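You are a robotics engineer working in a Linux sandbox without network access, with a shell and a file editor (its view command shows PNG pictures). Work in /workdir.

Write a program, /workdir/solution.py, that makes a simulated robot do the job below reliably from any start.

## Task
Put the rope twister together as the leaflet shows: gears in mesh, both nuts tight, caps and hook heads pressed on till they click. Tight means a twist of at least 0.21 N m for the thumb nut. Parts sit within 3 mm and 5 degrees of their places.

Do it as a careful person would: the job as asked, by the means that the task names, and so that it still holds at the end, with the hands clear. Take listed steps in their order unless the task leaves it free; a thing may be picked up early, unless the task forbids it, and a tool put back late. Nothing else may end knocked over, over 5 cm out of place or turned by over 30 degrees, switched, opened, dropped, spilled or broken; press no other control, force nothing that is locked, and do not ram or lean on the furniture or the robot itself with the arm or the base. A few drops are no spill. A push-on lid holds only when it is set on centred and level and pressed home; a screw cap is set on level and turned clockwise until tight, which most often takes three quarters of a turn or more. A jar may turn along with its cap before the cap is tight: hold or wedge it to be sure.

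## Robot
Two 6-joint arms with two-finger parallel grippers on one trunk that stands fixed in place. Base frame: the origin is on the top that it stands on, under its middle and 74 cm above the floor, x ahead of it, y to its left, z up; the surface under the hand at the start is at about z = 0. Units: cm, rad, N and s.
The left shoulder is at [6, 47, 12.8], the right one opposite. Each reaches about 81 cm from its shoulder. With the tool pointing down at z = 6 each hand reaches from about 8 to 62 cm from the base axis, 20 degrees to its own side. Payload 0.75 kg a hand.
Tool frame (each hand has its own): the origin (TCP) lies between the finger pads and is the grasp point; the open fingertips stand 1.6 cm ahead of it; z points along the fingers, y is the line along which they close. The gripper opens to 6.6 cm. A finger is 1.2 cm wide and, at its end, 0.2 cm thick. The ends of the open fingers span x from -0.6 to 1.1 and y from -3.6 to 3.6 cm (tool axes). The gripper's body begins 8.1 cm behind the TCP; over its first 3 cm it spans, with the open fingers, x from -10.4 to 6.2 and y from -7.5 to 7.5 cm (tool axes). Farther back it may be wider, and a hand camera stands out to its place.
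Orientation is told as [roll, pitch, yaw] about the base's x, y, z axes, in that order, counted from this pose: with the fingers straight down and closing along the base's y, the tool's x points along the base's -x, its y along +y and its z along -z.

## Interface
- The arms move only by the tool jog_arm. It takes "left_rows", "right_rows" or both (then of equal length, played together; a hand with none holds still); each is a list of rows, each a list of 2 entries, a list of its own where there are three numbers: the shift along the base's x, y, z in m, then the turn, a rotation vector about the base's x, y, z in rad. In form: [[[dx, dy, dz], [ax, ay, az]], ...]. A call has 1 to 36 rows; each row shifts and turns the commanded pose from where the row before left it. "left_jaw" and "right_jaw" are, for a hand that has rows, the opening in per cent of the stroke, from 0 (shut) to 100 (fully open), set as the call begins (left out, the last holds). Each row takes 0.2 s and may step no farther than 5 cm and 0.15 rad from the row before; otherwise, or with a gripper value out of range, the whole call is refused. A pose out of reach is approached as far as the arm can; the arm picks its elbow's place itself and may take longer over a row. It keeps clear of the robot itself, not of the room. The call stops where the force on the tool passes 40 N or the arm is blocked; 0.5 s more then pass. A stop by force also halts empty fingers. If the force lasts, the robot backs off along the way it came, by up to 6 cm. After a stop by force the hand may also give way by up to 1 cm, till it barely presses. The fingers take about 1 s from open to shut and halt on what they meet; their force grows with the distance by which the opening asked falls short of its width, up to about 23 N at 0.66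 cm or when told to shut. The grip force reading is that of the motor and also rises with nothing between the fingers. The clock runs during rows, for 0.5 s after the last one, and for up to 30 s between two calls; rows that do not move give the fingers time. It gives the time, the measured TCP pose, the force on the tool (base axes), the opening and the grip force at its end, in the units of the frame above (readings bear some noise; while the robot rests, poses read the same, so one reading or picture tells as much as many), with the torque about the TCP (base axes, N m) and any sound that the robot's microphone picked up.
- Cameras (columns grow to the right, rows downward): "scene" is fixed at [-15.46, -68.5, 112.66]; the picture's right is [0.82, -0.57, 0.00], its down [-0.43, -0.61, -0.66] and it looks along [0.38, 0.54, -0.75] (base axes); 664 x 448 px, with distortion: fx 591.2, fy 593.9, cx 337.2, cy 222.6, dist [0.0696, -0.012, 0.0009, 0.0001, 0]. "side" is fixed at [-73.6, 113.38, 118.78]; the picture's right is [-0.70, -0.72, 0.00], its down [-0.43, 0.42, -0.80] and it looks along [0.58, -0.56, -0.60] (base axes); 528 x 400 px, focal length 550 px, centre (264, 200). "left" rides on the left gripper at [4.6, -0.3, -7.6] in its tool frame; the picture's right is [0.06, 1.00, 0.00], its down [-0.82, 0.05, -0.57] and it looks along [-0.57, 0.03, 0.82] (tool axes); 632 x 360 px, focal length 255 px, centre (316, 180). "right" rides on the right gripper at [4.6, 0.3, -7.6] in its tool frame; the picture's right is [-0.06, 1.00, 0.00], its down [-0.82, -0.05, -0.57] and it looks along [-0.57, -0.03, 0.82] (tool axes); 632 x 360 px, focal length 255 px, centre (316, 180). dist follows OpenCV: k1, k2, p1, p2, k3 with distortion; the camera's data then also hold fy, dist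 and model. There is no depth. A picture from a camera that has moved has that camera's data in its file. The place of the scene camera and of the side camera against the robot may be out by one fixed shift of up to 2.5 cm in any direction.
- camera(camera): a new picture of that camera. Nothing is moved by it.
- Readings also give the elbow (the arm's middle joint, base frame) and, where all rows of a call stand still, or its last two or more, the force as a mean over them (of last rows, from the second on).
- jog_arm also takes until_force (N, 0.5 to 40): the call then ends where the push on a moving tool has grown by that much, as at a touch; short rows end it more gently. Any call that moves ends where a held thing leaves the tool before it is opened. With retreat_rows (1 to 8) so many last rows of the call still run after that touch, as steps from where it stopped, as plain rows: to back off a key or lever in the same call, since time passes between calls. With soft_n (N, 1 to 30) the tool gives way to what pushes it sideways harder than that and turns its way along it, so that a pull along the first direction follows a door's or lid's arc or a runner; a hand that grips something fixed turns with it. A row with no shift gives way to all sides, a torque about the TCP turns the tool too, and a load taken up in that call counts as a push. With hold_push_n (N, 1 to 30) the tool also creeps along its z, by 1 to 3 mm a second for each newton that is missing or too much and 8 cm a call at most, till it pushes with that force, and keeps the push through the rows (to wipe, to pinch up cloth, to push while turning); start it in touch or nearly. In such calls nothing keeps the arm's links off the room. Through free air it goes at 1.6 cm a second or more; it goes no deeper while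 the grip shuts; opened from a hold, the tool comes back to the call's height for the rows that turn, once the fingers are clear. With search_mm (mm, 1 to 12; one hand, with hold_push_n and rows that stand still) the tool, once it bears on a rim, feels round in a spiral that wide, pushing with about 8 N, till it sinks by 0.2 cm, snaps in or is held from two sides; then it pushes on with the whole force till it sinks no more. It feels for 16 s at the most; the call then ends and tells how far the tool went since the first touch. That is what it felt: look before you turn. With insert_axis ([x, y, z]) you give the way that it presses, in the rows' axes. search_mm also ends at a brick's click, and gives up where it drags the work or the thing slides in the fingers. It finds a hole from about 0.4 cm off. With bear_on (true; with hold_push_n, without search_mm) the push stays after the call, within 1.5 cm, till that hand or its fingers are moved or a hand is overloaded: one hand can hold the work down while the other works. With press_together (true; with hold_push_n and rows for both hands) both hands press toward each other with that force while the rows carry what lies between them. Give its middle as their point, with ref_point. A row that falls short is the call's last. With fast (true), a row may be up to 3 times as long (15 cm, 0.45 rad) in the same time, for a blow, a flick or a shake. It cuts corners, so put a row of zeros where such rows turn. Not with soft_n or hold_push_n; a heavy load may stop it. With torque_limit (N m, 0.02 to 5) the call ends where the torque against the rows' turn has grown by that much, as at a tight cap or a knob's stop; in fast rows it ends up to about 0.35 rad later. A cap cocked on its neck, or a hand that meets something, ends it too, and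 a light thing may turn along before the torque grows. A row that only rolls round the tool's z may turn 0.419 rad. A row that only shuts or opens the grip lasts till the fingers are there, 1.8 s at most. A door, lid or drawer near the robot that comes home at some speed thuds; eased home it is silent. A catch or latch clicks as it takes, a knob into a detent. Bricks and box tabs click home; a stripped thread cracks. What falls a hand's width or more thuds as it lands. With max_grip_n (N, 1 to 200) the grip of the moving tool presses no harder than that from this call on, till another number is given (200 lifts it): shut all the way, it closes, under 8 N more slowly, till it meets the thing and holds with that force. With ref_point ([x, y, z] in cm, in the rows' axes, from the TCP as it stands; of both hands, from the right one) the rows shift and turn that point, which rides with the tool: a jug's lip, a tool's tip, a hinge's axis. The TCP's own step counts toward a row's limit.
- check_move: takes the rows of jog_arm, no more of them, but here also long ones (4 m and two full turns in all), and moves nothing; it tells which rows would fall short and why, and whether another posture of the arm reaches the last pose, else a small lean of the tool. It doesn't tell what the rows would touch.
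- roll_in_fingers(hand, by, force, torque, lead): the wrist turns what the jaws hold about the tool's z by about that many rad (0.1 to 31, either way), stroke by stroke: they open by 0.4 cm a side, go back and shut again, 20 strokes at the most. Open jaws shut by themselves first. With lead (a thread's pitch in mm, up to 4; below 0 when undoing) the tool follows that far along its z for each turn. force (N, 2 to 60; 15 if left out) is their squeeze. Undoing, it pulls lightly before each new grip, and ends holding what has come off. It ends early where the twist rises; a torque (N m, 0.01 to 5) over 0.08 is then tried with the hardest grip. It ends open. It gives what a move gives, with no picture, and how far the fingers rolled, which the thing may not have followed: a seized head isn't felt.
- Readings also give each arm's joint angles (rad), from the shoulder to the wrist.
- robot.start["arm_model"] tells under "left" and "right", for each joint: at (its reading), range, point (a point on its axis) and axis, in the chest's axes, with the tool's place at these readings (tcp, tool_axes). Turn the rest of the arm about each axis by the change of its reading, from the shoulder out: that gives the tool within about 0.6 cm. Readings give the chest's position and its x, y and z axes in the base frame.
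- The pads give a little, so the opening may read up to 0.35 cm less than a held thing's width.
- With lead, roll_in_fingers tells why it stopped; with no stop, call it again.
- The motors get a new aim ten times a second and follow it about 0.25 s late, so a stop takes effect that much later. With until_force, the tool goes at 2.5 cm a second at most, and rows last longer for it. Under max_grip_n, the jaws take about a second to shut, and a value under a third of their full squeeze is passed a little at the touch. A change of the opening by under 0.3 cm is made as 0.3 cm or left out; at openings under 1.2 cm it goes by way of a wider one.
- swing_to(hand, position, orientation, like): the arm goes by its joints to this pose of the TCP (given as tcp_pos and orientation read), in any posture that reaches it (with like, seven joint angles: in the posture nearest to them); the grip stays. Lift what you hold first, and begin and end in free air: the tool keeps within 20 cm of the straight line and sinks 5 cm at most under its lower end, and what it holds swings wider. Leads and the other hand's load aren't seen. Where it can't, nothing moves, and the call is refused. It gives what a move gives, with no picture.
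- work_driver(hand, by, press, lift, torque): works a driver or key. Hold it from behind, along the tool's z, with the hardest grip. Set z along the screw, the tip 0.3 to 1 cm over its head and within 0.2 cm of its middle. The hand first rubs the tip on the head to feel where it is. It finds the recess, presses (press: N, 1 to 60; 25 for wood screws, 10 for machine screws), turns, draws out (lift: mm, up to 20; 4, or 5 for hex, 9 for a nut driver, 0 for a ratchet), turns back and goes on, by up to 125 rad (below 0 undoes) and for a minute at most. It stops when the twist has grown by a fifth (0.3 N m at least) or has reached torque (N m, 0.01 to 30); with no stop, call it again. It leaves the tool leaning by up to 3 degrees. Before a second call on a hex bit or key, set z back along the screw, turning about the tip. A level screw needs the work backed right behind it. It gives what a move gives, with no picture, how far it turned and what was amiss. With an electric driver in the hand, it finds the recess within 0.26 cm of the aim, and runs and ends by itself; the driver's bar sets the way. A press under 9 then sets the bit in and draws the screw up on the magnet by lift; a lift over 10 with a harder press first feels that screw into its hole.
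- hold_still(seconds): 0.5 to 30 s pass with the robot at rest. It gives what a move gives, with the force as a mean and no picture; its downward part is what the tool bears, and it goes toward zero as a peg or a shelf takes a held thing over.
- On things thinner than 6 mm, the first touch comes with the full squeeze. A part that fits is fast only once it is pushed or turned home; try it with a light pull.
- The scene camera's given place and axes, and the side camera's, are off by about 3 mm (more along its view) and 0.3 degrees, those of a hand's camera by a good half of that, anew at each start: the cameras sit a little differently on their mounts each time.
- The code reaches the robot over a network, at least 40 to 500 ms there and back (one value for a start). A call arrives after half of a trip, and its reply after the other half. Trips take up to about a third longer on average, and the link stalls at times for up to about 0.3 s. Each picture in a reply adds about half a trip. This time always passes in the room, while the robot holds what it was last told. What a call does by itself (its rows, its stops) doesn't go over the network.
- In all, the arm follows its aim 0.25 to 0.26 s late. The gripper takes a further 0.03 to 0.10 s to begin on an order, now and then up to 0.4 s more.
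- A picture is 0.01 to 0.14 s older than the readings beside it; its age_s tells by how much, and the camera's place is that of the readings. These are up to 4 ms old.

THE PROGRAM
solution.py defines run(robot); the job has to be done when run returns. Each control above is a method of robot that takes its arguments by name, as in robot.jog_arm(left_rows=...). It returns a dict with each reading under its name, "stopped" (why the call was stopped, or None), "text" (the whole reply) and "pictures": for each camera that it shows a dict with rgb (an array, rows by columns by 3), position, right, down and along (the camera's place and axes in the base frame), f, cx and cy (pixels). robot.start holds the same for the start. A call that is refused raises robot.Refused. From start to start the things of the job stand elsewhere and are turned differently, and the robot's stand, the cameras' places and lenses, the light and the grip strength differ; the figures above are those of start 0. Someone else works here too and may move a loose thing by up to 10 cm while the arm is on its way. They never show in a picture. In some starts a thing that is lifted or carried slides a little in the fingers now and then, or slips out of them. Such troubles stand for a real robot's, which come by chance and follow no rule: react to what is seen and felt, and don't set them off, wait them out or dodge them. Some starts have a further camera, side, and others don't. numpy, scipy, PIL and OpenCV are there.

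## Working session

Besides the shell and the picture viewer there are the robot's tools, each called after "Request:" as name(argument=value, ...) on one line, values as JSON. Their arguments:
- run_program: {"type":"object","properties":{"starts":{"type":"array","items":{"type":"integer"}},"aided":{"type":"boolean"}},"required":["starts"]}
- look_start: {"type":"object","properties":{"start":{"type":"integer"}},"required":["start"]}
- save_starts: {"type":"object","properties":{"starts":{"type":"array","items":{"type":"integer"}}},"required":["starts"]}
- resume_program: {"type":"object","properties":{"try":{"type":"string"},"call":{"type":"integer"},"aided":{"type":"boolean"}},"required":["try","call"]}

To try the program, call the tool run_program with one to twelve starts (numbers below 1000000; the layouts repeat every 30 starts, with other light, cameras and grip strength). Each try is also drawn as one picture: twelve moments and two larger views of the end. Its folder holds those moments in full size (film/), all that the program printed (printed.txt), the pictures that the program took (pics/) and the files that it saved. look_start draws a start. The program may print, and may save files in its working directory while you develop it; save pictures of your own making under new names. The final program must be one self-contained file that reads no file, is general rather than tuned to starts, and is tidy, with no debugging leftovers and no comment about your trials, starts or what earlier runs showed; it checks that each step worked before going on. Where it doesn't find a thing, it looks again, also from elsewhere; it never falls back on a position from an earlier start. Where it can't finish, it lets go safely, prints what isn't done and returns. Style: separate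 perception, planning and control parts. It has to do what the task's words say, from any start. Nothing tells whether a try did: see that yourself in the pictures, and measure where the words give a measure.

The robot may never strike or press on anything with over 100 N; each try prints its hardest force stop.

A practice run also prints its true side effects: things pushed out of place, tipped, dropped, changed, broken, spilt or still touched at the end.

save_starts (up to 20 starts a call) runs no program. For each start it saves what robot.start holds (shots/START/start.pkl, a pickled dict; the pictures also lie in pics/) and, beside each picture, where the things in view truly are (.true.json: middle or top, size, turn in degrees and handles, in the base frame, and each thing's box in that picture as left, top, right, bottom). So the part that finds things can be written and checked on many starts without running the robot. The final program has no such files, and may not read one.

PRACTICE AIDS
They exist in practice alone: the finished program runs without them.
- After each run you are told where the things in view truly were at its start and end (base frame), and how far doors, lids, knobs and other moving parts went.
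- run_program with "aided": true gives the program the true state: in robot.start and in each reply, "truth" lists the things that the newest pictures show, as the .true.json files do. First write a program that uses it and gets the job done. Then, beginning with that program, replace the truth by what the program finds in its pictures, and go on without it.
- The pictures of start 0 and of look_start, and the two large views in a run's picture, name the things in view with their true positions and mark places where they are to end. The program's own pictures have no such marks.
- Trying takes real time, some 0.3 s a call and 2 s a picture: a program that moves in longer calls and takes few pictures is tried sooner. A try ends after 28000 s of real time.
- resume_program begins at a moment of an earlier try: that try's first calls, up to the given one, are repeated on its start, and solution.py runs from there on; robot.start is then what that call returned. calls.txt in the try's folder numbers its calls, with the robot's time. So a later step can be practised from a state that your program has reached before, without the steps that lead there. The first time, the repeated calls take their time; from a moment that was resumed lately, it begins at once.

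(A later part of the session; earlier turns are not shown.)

View /workdir/runs/053_start331/film.png

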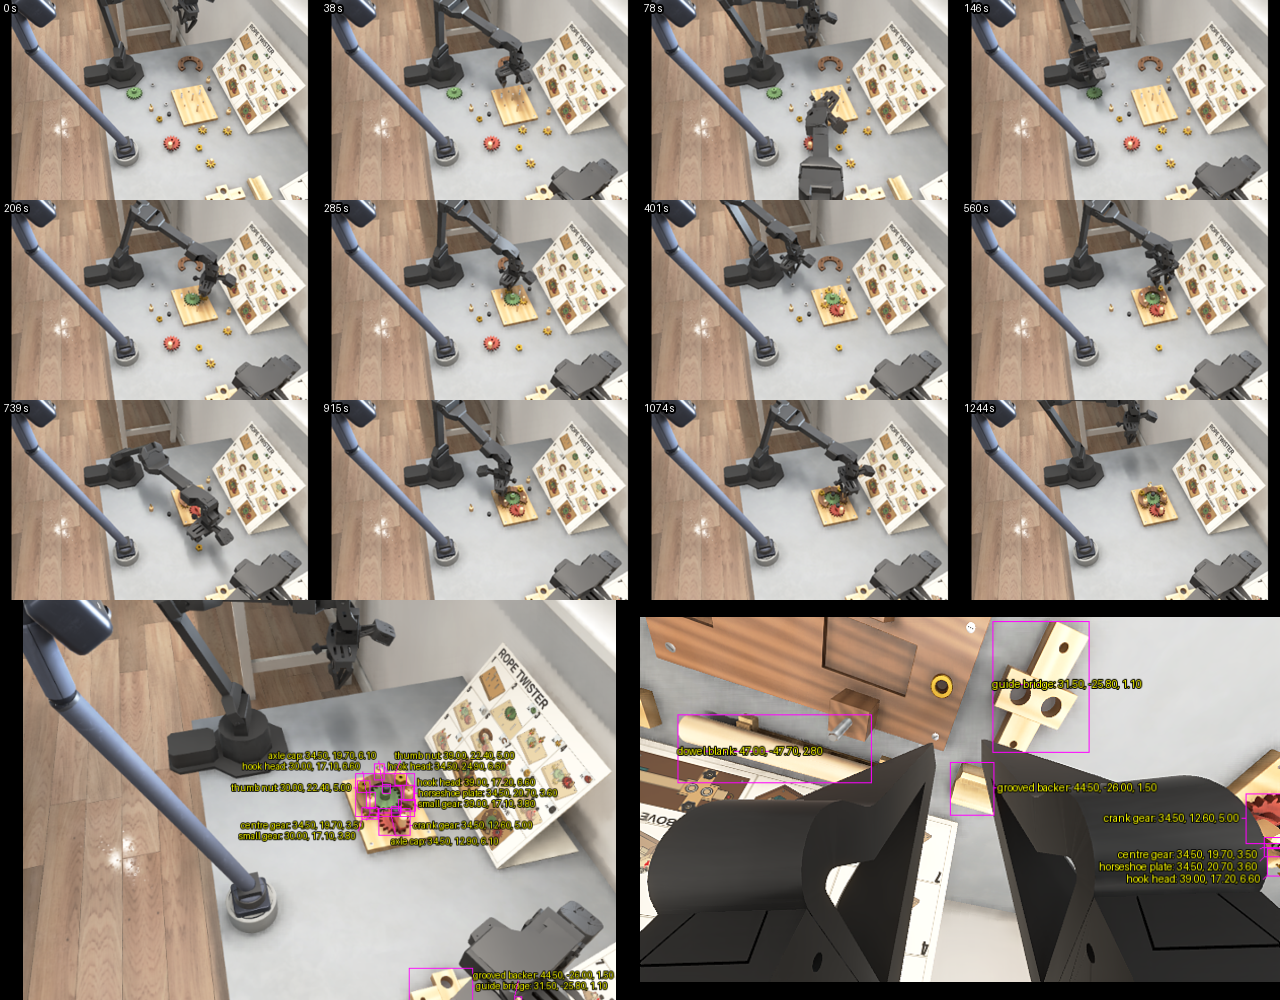

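Request:
run_program(starts=[341,342,343,344,345,346,347,348,349])

```text
start 341: the program ran to its end; ended at 1634 s after 856 calls; force stops 0; side effects: none; picture: runs/054_start341/film.png
truly, at the start (base frame, cm): centre gear middle [25.3, 39.6, 1.7], turned -53.0 degrees; crank gear middle [44.4, 28.5, 3.2], turned 67.0 degrees; horseshoe plate middle [49.6, 46.8, 0.5], turned 107.0 degrees; small gear middle [32.1, -20.9, 2.0], turned 96.0 degrees; small gear middle [21.0, -10.4, 2.0], turned -178.0 degrees; small gear middle [46.2, -12.3, 2.0], turned -111.0 degrees; plate spacer middle [8.4, 34.7, 0.7], turned 69.0 degrees; plate spacer middle [47.6, 14.0, 0.7], turned 173.0 degrees; hook head middle [17.1, 16.5, 2.1], turned -1.0 degrees; hook head middle [15.0, 9.7, 2.1], turned -168.0 degrees; hook head middle [16.3, -0.8, 2.1], turned -24.0 degrees; thumb nut middle [21.0, 5.4, 0.9], turned -56.0 degrees; axle cap middle [46.9, -17.3, 0.8], turned -87.0 degrees; thumb nut middle [48.2, -5.2, 0.9], turned 151.0 degrees; axle cap middle [58.1, -14.1, 0.8], turned -113.0 degrees; rope twister leaflet middle [61.7, 12.8, 13.3], turned -90.0 degrees
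truly, at the end (base frame, cm): centre gear middle [34.5, 14.8, 3.5], turned -120.0 degrees; crank gear middle [34.4, 7.7, 5.0], turned -111.0 degrees; horseshoe plate middle [34.4, 15.7, 3.6], turned -90.0 degrees; small gear middle [34.5, 20.0, 3.8], turned 132.0 degrees; small gear middle [39.0, 12.2, 3.8], turned -160.0 degrees; small gear middle [30.0, 12.2, 3.8], turned -101.0 degrees; plate spacer middle [30.0, 17.4, 2.4], turned 85.0 degrees; plate spacer middle [39.0, 17.3, 2.4], turned -7.0 degrees; hook head middle [29.9, 12.2, 6.6], turned -46.0 degrees; hook head middle [39.0, 12.1, 6.6], turned -91.0 degrees; hook head middle [34.4, 20.0, 6.6], turned 43.0 degrees; thumb nut middle [39.0, 17.4, 5.0], turned 106.0 degrees; axle cap middle [34.5, 14.8, 6.1], turned 3.0 degrees; thumb nut middle [30.0, 17.4, 5.0], turned -89.0 degrees; axle cap middle [34.5, 8.0, 6.1], turned -174.0 degrees; guide bridge middle [31.5, -30.7, 1.1], turned -90.0 degrees

start 342: the program ran to its end; ended at 1605 s after 800 calls; force stops 0; side effects: none; picture: runs/054_start342/film.png
truly, at the start (base frame, cm): centre gear middle [20.3, 8.9, 1.7], turned -37.0 degrees; crank gear middle [25.1, -5.1, 3.2], turned 173.0 degrees; horseshoe plate middle [37.3, 39.2, 0.5], turned -126.0 degrees; small gear middle [51.6, -21.1, 2.0], turned 135.0 degrees; small gear middle [43.8, -4.8, 2.0], turned -154.0 degrees; small gear middle [46.8, 25.7, 2.0], turned -123.0 degrees; plate spacer middle [20.0, 21.9, 0.7], turned -61.0 degrees; plate spacer middle [36.8, 26.4, 0.7], turned 143.0 degrees; hook head middle [12.7, 28.7, 2.1], turned 107.0 degrees; hook head middle [46.0, 14.6, 2.1], turned -101.0 degrees; hook head middle [15.7, 20.2, 2.1],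 turned -113.0 degrees; thumb nut middle [29.1, -13.3, 0.9], turned -172.0 degrees; axle cap middle [47.7, 2.2, 0.8], turned -104.0 degrees; thumb nut middle [16.2, -7.6, 0.9], turned -42.0 degrees; axle cap middle [40.8, -22.3, 0.8], turned -166.0 degrees; guide bridge middle [31.5, -30.8, 1.1], turned -90.0 degrees
truly, at the end (base frame, cm): centre gear middle [34.5, 14.8, 3.5], turned -30.0 degrees; crank gear middle [34.5, 7.6, 5.0], turned -79.0 degrees; horseshoe plate middle [34.4, 15.7, 3.6], turned -90.0 degrees; small gear middle [30.0, 12.1, 3.8], turned -169.0 degrees; small gear middle [34.5, 19.9, 3.8], turned -110.0 degrees; small gear middle [39.0, 12.1, 3.8], turned -103.0 degrees; plate spacer middle [29.9, 17.4, 2.4], turned -76.0 degrees; plate spacer middle [38.9, 17.4, 2.4], turned -112.0 degrees; hook head middle [38.9, 12.2, 6.6], turned 56.0 degrees; hook head middle [30.0, 12.2, 6.6], turned -113.0 degrees; hook head middle [34.4, 19.9, 6.6], turned -79.0 degrees; thumb nut middle [30.0, 17.3, 5.0], turned -11.0 degrees; axle cap middle [34.5, 8.0, 6.1], turned 17.0 degrees; thumb nut middle [39.0, 17.3, 5.0], turned 102.0 degrees; axle cap middle [34.5, 14.8, 6.1], turned 149.0 degrees; guide bridge middle [31.5, -30.8, 1.1], turned -90.0 degrees

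start 343: the program ran to its end; ended at 1440 s after 767 calls; force stops 0; side effects: none; picture: runs/054_start343/film.png
truly, at the start (base frame, cm): centre gear middle [19.5, 27.6, 1.7], turned 6.0 degrees; crank gear middle [24.0, -6.0, 3.2], turned -6.0 degrees; horseshoe plate middle [41.7, 33.8, 0.5], turned -88.0 degrees; small gear middle [36.7, -17.2, 2.0], turned 44.0 degrees; small gear middle [44.9, -0.2, 2.0], turned 18.0 degrees; small gear middle [35.8, -4.9, 2.0], turned -139.0 degrees; plate spacer middle [45.5, 5.3, 0.7], turned 98.0 degrees; plate spacer middle [21.1, 15.6, 0.7], turned 167.0 degrees; hook head middle [26.6, 43.0, 2.1], turned -57.0 degrees; hook head middle [9.3, 32.4, 2.1], turned -151.0 degrees; hook head middle [30.0, 31.2, 2.1], turned 92.0 degrees; thumb nut middle [20.4, -14.5, 0.9], turned 1.0 degrees; axle cap middle [15.8, 1.6, 0.8], turned 82.0 degrees; thumb nut middle [44.4, -15.8, 0.9], turned 38.0 degrees; axle cap middle [14.3, 20.8, 0.8], turned 5.0 degrees; dowel blank middle [47.0, -52.7, 2.8], turned -90.0 degrees
truly, at the end (base frame, cm): centre gear middle [34.5, 14.7, 3.5], turned -18.0 degrees; crank gear middle [34.7, 7.6, 5.0], turned -66.0 degrees; horseshoe plate middle [34.4, 15.7, 3.6], turned -90.0 degrees; small gear middle [34.5, 19.9, 3.8], turned 79.0 degrees; small gear middle [30.0, 12.1, 3.8], turned 68.0 degrees; small gear middle [39.0, 12.2, 3.8], turned -73.0 degrees; plate spacer middle [29.9, 17.4, 2.4], turned -171.0 degrees; plate spacer middle [39.0, 17.3, 2.4], turned 76.0 degrees; hook head middle [30.0, 12.1, 6.6], turned 179.0 degrees; hook head middle [34.5, 19.9, 6.6], turned -113.0 degrees; hook head middle [39.0, 12.2, 6.6], turned 16.0 degrees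; thumb nut middle [39.0, 17.3, 5.0], turned 176.0 degrees; axle cap middle [34.5, 14.8, 6.1], turned 67.0 degrees; thumb nut middle [30.0, 17.3, 5.0], turned -169.0 degrees; axle cap middle [34.5, 7.9, 6.1], turned -11.0 degrees; guide bridge middle [31.5, -30.8, 1.1], turned -90.0 degrees

start 344: the program ran to its end; ended at 1567 s after 825 calls; force stops 0; side effects: none; picture: runs/054_start344/film.png
truly, at the start (base frame, cm): centre gear middle [20.6, 36.2, 1.7], turned 116.0 degrees; crank gear middle [10.8, -2.9, 3.2], turned 67.0 degrees; horseshoe plate middle [42.8, 46.3, 0.5], turned -78.0 degrees; small gear middle [16.6, 20.0, 2.0], turned 38.0 degrees; small gear middle [41.7, -8.4, 2.0], turned 49.0 degrees; small gear middle [27.9, -14.5, 2.0], turned 49.0 degrees; plate spacer middle [29.2, 33.1, 0.7], turned -29.0 degrees; plate spacer middle [18.2, 44.9, 0.7], turned 116.0 degrees; hook head middle [39.9, -1.8, 2.1], turned 29.0 degrees; hook head middle [32.9, 2.4, 2.1], turned 13.0 degrees; hook head middle [37.8, 3.0, 2.1], turned 106.0 degrees; thumb nut middle [51.3, -14.0, 0.9], turned 129.0 degrees; axle cap middle [45.7, 4.5, 0.8], turned -177.0 degrees; thumb nut middle [33.3, -5.1, 0.9], turned 31.0 degrees; axle cap middle [24.5, -0.7, 0.8], turned 143.0 degrees; dowel blank middle [47.0, -47.7, 2.8], turned -90.0 degrees
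truly, at the end (base frame, cm): centre gear middle [34.5, 19.7, 3.5], turned 104.0 degrees; crank gear middle [34.6, 12.6, 5.0], turned -72.0 degrees; horseshoe plate middle [34.4, 20.7, 3.6], turned -90.0 degrees; small gear middle [39.0, 17.1, 3.8], turned 51.0 degrees; small gear middle [30.0, 17.2, 3.8], turned 107.0 degrees; small gear middle [34.5, 25.0, 3.8], turned 127.0 degrees; plate spacer middle [38.9, 22.3, 2.4], turned -148.0 degrees; plate spacer middle [30.0, 22.4, 2.4], turned 119.0 degrees; hook head middle [30.0, 17.2, 6.6], turned 10.0 degrees; hook head middle [34.5, 25.0, 6.6], turned -2.0 degrees; hook head middle [38.9, 17.2, 6.6], turned -148.0 degrees; thumb nut middle [30.0, 22.3, 5.0], turned -51.0 degrees; axle cap middle [34.5, 13.0, 6.1], turned -52.0 degrees; thumb nut middle [39.0, 22.3, 5.0], turned 135.0 degrees; axle cap middle [34.5, 19.8, 6.1], turned 172.0 degrees; guide bridge middle [31.5, -25.8, 1.1], turned -90.0 degrees

start 345: the program ran to its end; ended at 1644 s after 896 calls; force stops 0; side effects: none; picture: runs/054_start345/film.png
truly, at the start (base frame, cm): centre gear middle [34.3, 27.9, 1.7], turned -5.0 degrees; crank gear middle [11.1, 9.6, 3.2], turned 123.0 degrees; horseshoe plate middle [43.5, 42.8, 0.5], turned -26.0 degrees; small gear middle [44.5, 6.2, 2.0], turned 89.0 degrees; small gear middle [41.7, -21.2, 2.0], turned 159.0 degrees; small gear middle [26.1, -4.7, 2.0], turned 58.0 degrees; plate spacer middle [24.5, 27.7, 0.7], turned -45.0 degrees; plate spacer middle [23.3, 32.7, 0.7], turned -170.0 degrees; hook head middle [44.5, 0.6, 2.1], turned 116.0 degrees; hook head middle [19.1, 6.4, 2.1], turned -9.0 degrees; hook head middle [56.3, -20.4, 2.1], turned -143.0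 degrees; thumb nut middle [19.0, -9.0, 0.9], turned -44.0 degrees; axle cap middle [44.7, 15.0, 0.8], turned 81.0 degrees; thumb nut middle [30.1, -14.1, 0.9], turned -28.0 degrees; axle cap middle [39.3, -11.6, 0.8], turned -152.0 degrees; dowel blank middle [47.0, -52.7, 2.8], turned -90.0 degrees
truly, at the end (base frame, cm): centre gear middle [34.5, 14.8, 3.5], turned 23.0 degrees; crank gear middle [34.6, 7.6, 5.0], turned -73.0 degrees; horseshoe plate middle [34.4, 15.6, 3.6], turned -90.0 degrees; small gear middle [34.5, 19.9, 3.8], turned -146.0 degrees; small gear middle [30.0, 12.1, 3.8], turned -15.0 degrees; small gear middle [39.0, 12.1, 3.8], turned -134.0 degrees; hook head middle [34.5, 19.9, 6.6], turned 147.0 degrees; hook head middle [39.0, 12.1, 6.6], turned -29.0 degrees; hook head middle [30.0, 12.1, 6.6], turned -56.0 degrees; thumb nut middle [39.0, 17.4, 5.0], turned 129.0 degrees; axle cap middle [34.5, 14.7, 6.1], turned -130.0 degrees; thumb nut middle [30.0, 17.4, 5.0], turned 155.0 degrees; axle cap middle [34.5, 7.9, 6.1], turned -107.0 degrees; guide bridge middle [31.5, -30.8, 1.1], turned -90.0 degrees; grooved backer middle [44.5, -31.0, 1.5], turned -90.0 degrees; dowel blank middle [47.0, -52.7, 2.8], turned -90.0 degrees

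start 346: the program ran to its end; ended at 1233 s after 763 calls; force stops 0; side effects: none; picture: runs/054_start346/film.png
truly, at the start (base frame, cm): centre gear middle [15.0, 29.5, 1.7], turned -161.0 degrees; crank gear middle [26.4, -0.4, 3.2], turned -64.0 degrees; horseshoe plate middle [38.6, 39.7, 0.5], turned 136.0 degrees; small gear middle [19.9, 10.0, 2.0], turned -51.0 degrees; small gear middle [63.1, -7.2, 2.0], turned 56.0 degrees; small gear middle [35.8, -3.9, 2.0], turned -102.0 degrees; plate spacer middle [23.0, 33.7, 0.7], turned 101.0 degrees; plate spacer middle [25.9, 46.0, 0.7], turned -2.0 degrees; hook head middle [38.5, 1.8, 2.1], turned -166.0 degrees; hook head middle [46.5, 25.1, 2.1], turned -44.0 degrees; hook head middle [43.0, -9.8, 2.1], turned -139.0 degrees; thumb nut middle [19.3, 18.5, 0.9], turned 156.0 degrees; axle cap middle [47.0, 2.2, 0.8], turned -165.0 degrees; thumb nut middle [28.9, -11.0, 0.9], turned 179.0 degrees; axle cap middle [45.0, -2.5, 0.8], turned -137.0 degrees; dowel blank middle [47.0, -47.7, 2.8], turned -90.0 degrees
truly, at the end (base frame, cm): centre gear middle [34.5, 19.8, 3.5], turned -144.0 degrees; crank gear middle [34.5, 12.6, 5.0], turned -86.0 degrees; horseshoe plate middle [34.5, 20.7, 3.6], turned -91.0 degrees; small gear middle [39.0, 17.2, 3.8], turned -21.0 degrees; small gear middle [30.0, 17.2, 3.8], turned 131.0 degrees; small gear middle [34.5, 24.9, 3.8], turned -41.0 degrees; plate spacer middle [39.0, 22.3, 2.4], turned -4.0 degrees; plate spacer middle [30.0, 22.3, 2.4], turned -33.0 degrees; hook head middle [34.5, 24.9, 6.6], turned 22.0 degrees; hook head middle [38.9, 17.2, 6.6], turned 45.0 degrees; hook head middle [30.0, 17.2, 6.6], turned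 -124.0 degrees; thumb nut middle [39.0, 22.4, 5.0], turned -40.0 degrees; axle cap middle [34.5, 12.9, 6.1], turned -74.0 degrees; thumb nut middle [30.0, 22.4, 5.0], turned -87.0 degrees; axle cap middle [34.5, 19.8, 6.1], turned -93.0 degrees; guide bridge middle [31.5, -25.8, 1.1], turned -90.0 degrees

start 347: the program ran to its end; ended at 1398 s after 844 calls; force stops 0; side effects: none; picture: runs/054_start347/film.png
truly, at the start (base frame, cm): centre gear middle [12.2, 14.9, 1.7], turned -2.0 degrees; crank gear middle [21.2, -8.0, 3.2], turned 46.0 degrees; horseshoe plate middle [41.5, 45.6, 0.5], turned -97.0 degrees; small gear middle [19.2, 6.5, 2.0], turned 81.0 degrees; small gear middle [46.8, -18.9, 2.0], turned -48.0 degrees; small gear middle [41.2, -3.6, 2.0], turned -63.0 degrees; plate spacer middle [21.7, 37.5, 0.7], turned -48.0 degrees; plate spacer middle [22.4, 22.1, 0.7], turned 101.0 degrees; hook head middle [14.7, 37.3, 2.1], turned -29.0 degrees; hook head middle [46.6, 6.8, 2.1], turned -166.0 degrees; hook head middle [35.1, -11.8, 2.1], turned -71.0 degrees; thumb nut middle [13.0, 4.0, 0.9], turned -65.0 degrees; axle cap middle [9.9, -8.3, 0.8], turned -63.0 degrees; thumb nut middle [34.1, -22.7, 0.9], turned -139.0 degrees; axle cap middle [47.5, 12.8, 0.8], turned -126.0 degrees; dowel blank middle [47.0, -52.7, 2.8], turned -90.0 degrees
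truly, at the end (base frame, cm): centre gear middle [34.5, 14.8, 3.5], turned -19.0 degrees; crank gear middle [34.5, 7.6, 5.0], turned -91.0 degrees; horseshoe plate middle [34.4, 15.7, 3.6], turned -90.0 degrees; small gear middle [39.0, 12.2, 3.8], turned 103.0 degrees; small gear middle [30.0, 12.1, 3.8], turned -18.0 degrees; small gear middle [34.5, 19.9, 3.8], turned -1.0 degrees; plate spacer middle [38.9, 17.3, 2.4], turned 11.0 degrees; plate spacer middle [29.9, 17.4, 2.4], turned 117.0 degrees; hook head middle [30.0, 12.1, 6.6], turned 180.0 degrees; hook head middle [39.0, 12.2, 6.6], turned -170.0 degrees; hook head middle [34.5, 20.0, 6.6], turned 34.0 degrees; thumb nut middle [39.0, 17.3, 5.0], turned 127.0 degrees; axle cap middle [34.5, 8.0, 6.1], turned 178.0 degrees; thumb nut middle [30.0, 17.3, 5.0], turned -61.0 degrees; axle cap middle [34.5, 14.8, 6.1], turned 55.0 degrees; guide bridge middle [31.5, -30.8, 1.1], turned -90.0 degrees

start 348: the program ran to its end; ended at 1728 s after 862 calls; force stops 0; side effects: none; picture: runs/054_start348/film.png
truly, at the start (base frame, cm): centre gear middle [16.1, 19.6, 1.7], turned 100.0 degrees; crank gear middle [29.6, -7.1, 3.2], turned 78.0 degrees; horseshoe plate middle [43.5, 33.7, 0.5], turned -90.0 degrees; small gear middle [32.4, 28.7, 2.0], turned -22.0 degrees; small gear middle [33.5, -20.1, 2.0], turned 134.0 degrees; small gear middle [46.2, -2.1, 2.0], turned 140.0 degrees; plate spacer middle [28.3, 35.1, 0.7], turned -89.0 degrees; plate spacer middle [29.8, 46.5, 0.7], turned 51.0 degrees; hook head middle [21.6, 31.7, 2.1], turned -132.0 degrees; hook head middle [14.0, 7.2, 2.1], turned -58.0 degrees; hook head middle [38.5, -6.4, 2.1], turned 178.0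 degrees; thumb nut middle [20.5, -9.1, 0.9], turned -77.0 degrees; axle cap middle [46.6, 22.6, 0.8], turned -140.0 degrees; thumb nut middle [40.1, -21.7, 0.9], turned -41.0 degrees; axle cap middle [22.9, 10.1, 0.8], turned 162.0 degrees; dowel blank middle [47.0, -52.7, 2.8], turned -90.0 degrees
truly, at the end (base frame, cm): centre gear middle [34.5, 14.7, 3.5], turned 81.0 degrees; crank gear middle [34.5, 7.6, 5.0], turned -91.0 degrees; horseshoe plate middle [34.5, 15.6, 3.6], turned -90.0 degrees; small gear middle [39.0, 12.1, 3.8], turned -36.0 degrees; small gear middle [34.5, 19.9, 3.8], turned 174.0 degrees; small gear middle [30.0, 12.1, 3.8], turned -153.0 degrees; plate spacer middle [29.9, 17.4, 2.4], turned -90.0 degrees; plate spacer middle [38.9, 17.3, 2.4], turned 80.0 degrees; hook head middle [39.0, 12.2, 6.6], turned 180.0 degrees; hook head middle [34.5, 20.0, 6.6], turned 11.0 degrees; hook head middle [29.9, 12.2, 6.6], turned -123.0 degrees; thumb nut middle [39.0, 17.4, 5.0], turned -13.0 degrees; axle cap middle [34.5, 8.0, 6.1], turned -154.0 degrees; thumb nut middle [30.0, 17.3, 5.0], turned 47.0 degrees; axle cap middle [34.5, 14.7, 6.1], turned 27.0 degrees; guide bridge middle [31.5, -30.8, 1.1], turned -90.0 degrees

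start 349: the program ran to its end; ended at 1448 s after 731 calls; force stops 0; side effects: none; picture: runs/054_start349/film.png
truly, at the start (base frame, cm): centre gear middle [16.3, 26.3, 1.7], turned 130.0 degrees; crank gear middle [19.9, 3.8, 3.2], turned 158.0 degrees; horseshoe plate middle [40.9, 35.4, 0.5], turned -90.0 degrees; small gear middle [46.5, -19.9, 2.0], turned 176.0 degrees; small gear middle [22.9, -5.5, 2.0], turned 100.0 degrees; small gear middle [29.0, -21.2, 2.0], turned -154.0 degrees; plate spacer middle [29.1, 37.5, 0.7], turned 15.0 degrees; plate spacer middle [29.6, 26.5, 0.7], turned 17.0 degrees; hook head middle [36.2, 46.5, 2.1], turned -126.0 degrees; hook head middle [22.1, 42.6, 2.1], turned 122.0 degrees; hook head middle [18.5, 15.8, 2.1], turned 84.0 degrees; thumb nut middle [43.4, -9.1, 0.9], turned -146.0 degrees; axle cap middle [29.8, -7.1, 0.8], turned -179.0 degrees; thumb nut middle [12.4, -9.8, 0.9], turned -142.0 degrees; axle cap middle [34.8, -2.7, 0.8], turned 58.0 degrees; dowel blank middle [47.0, -52.7, 2.8], turned -90.0 degrees
truly, at the end (base frame, cm): centre gear middle [34.5, 14.8, 3.5], turned 105.0 degrees; crank gear middle [34.6, 7.6, 5.0], turned -73.0 degrees; horseshoe plate middle [34.4, 15.7, 3.6], turned -90.0 degrees; small gear middle [30.0, 12.2, 3.8], turned -118.0 degrees; small gear middle [39.0, 12.1, 3.8], turned -85.0 degrees; small gear middle [34.5, 19.9, 3.8], turned -54.0 degrees; plate spacer middle [39.0, 17.4, 2.4], turned -105.0 degrees; hook head middle [34.5, 19.9, 6.6], turned 146.0 degrees; hook head middle [39.0, 12.2, 6.6], turned -11.0 degrees; hook head middle [29.9, 12.1, 6.6], turned 67.0 degrees; thumb nut middle [30.0, 17.3, 5.0], turned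 23.0 degrees; axle cap middle [34.5, 8.0, 6.1], turned -149.0 degrees; thumb nut middle [39.0, 17.3, 5.0], turned 36.0 degrees; axle cap middle [34.5, 14.8, 6.1], turned -106.0 degrees; guide bridge middle [31.5, -30.8, 1.1], turned -90.0 degrees; grooved backer middle [44.5, -31.0, 1.5], turned -90.0 degrees
```

```bash
cd /workdir && cmp solution.py fallback_053.py.txt && echo same && wc -l solution.py && ls runs | tail -25
```

```text
same
2455 solution.py
051_start436
052_start422
052_start424
052_start436
053_start325
053_start330
053_start331
053_start332
053_start333
053_start334
053_start335
053_start336
053_start337
053_start338
053_start339
053_start340
054_start341
054_start342
054_start343
054_start344
054_start345
054_start346
054_start347
054_start348
054_start349
```

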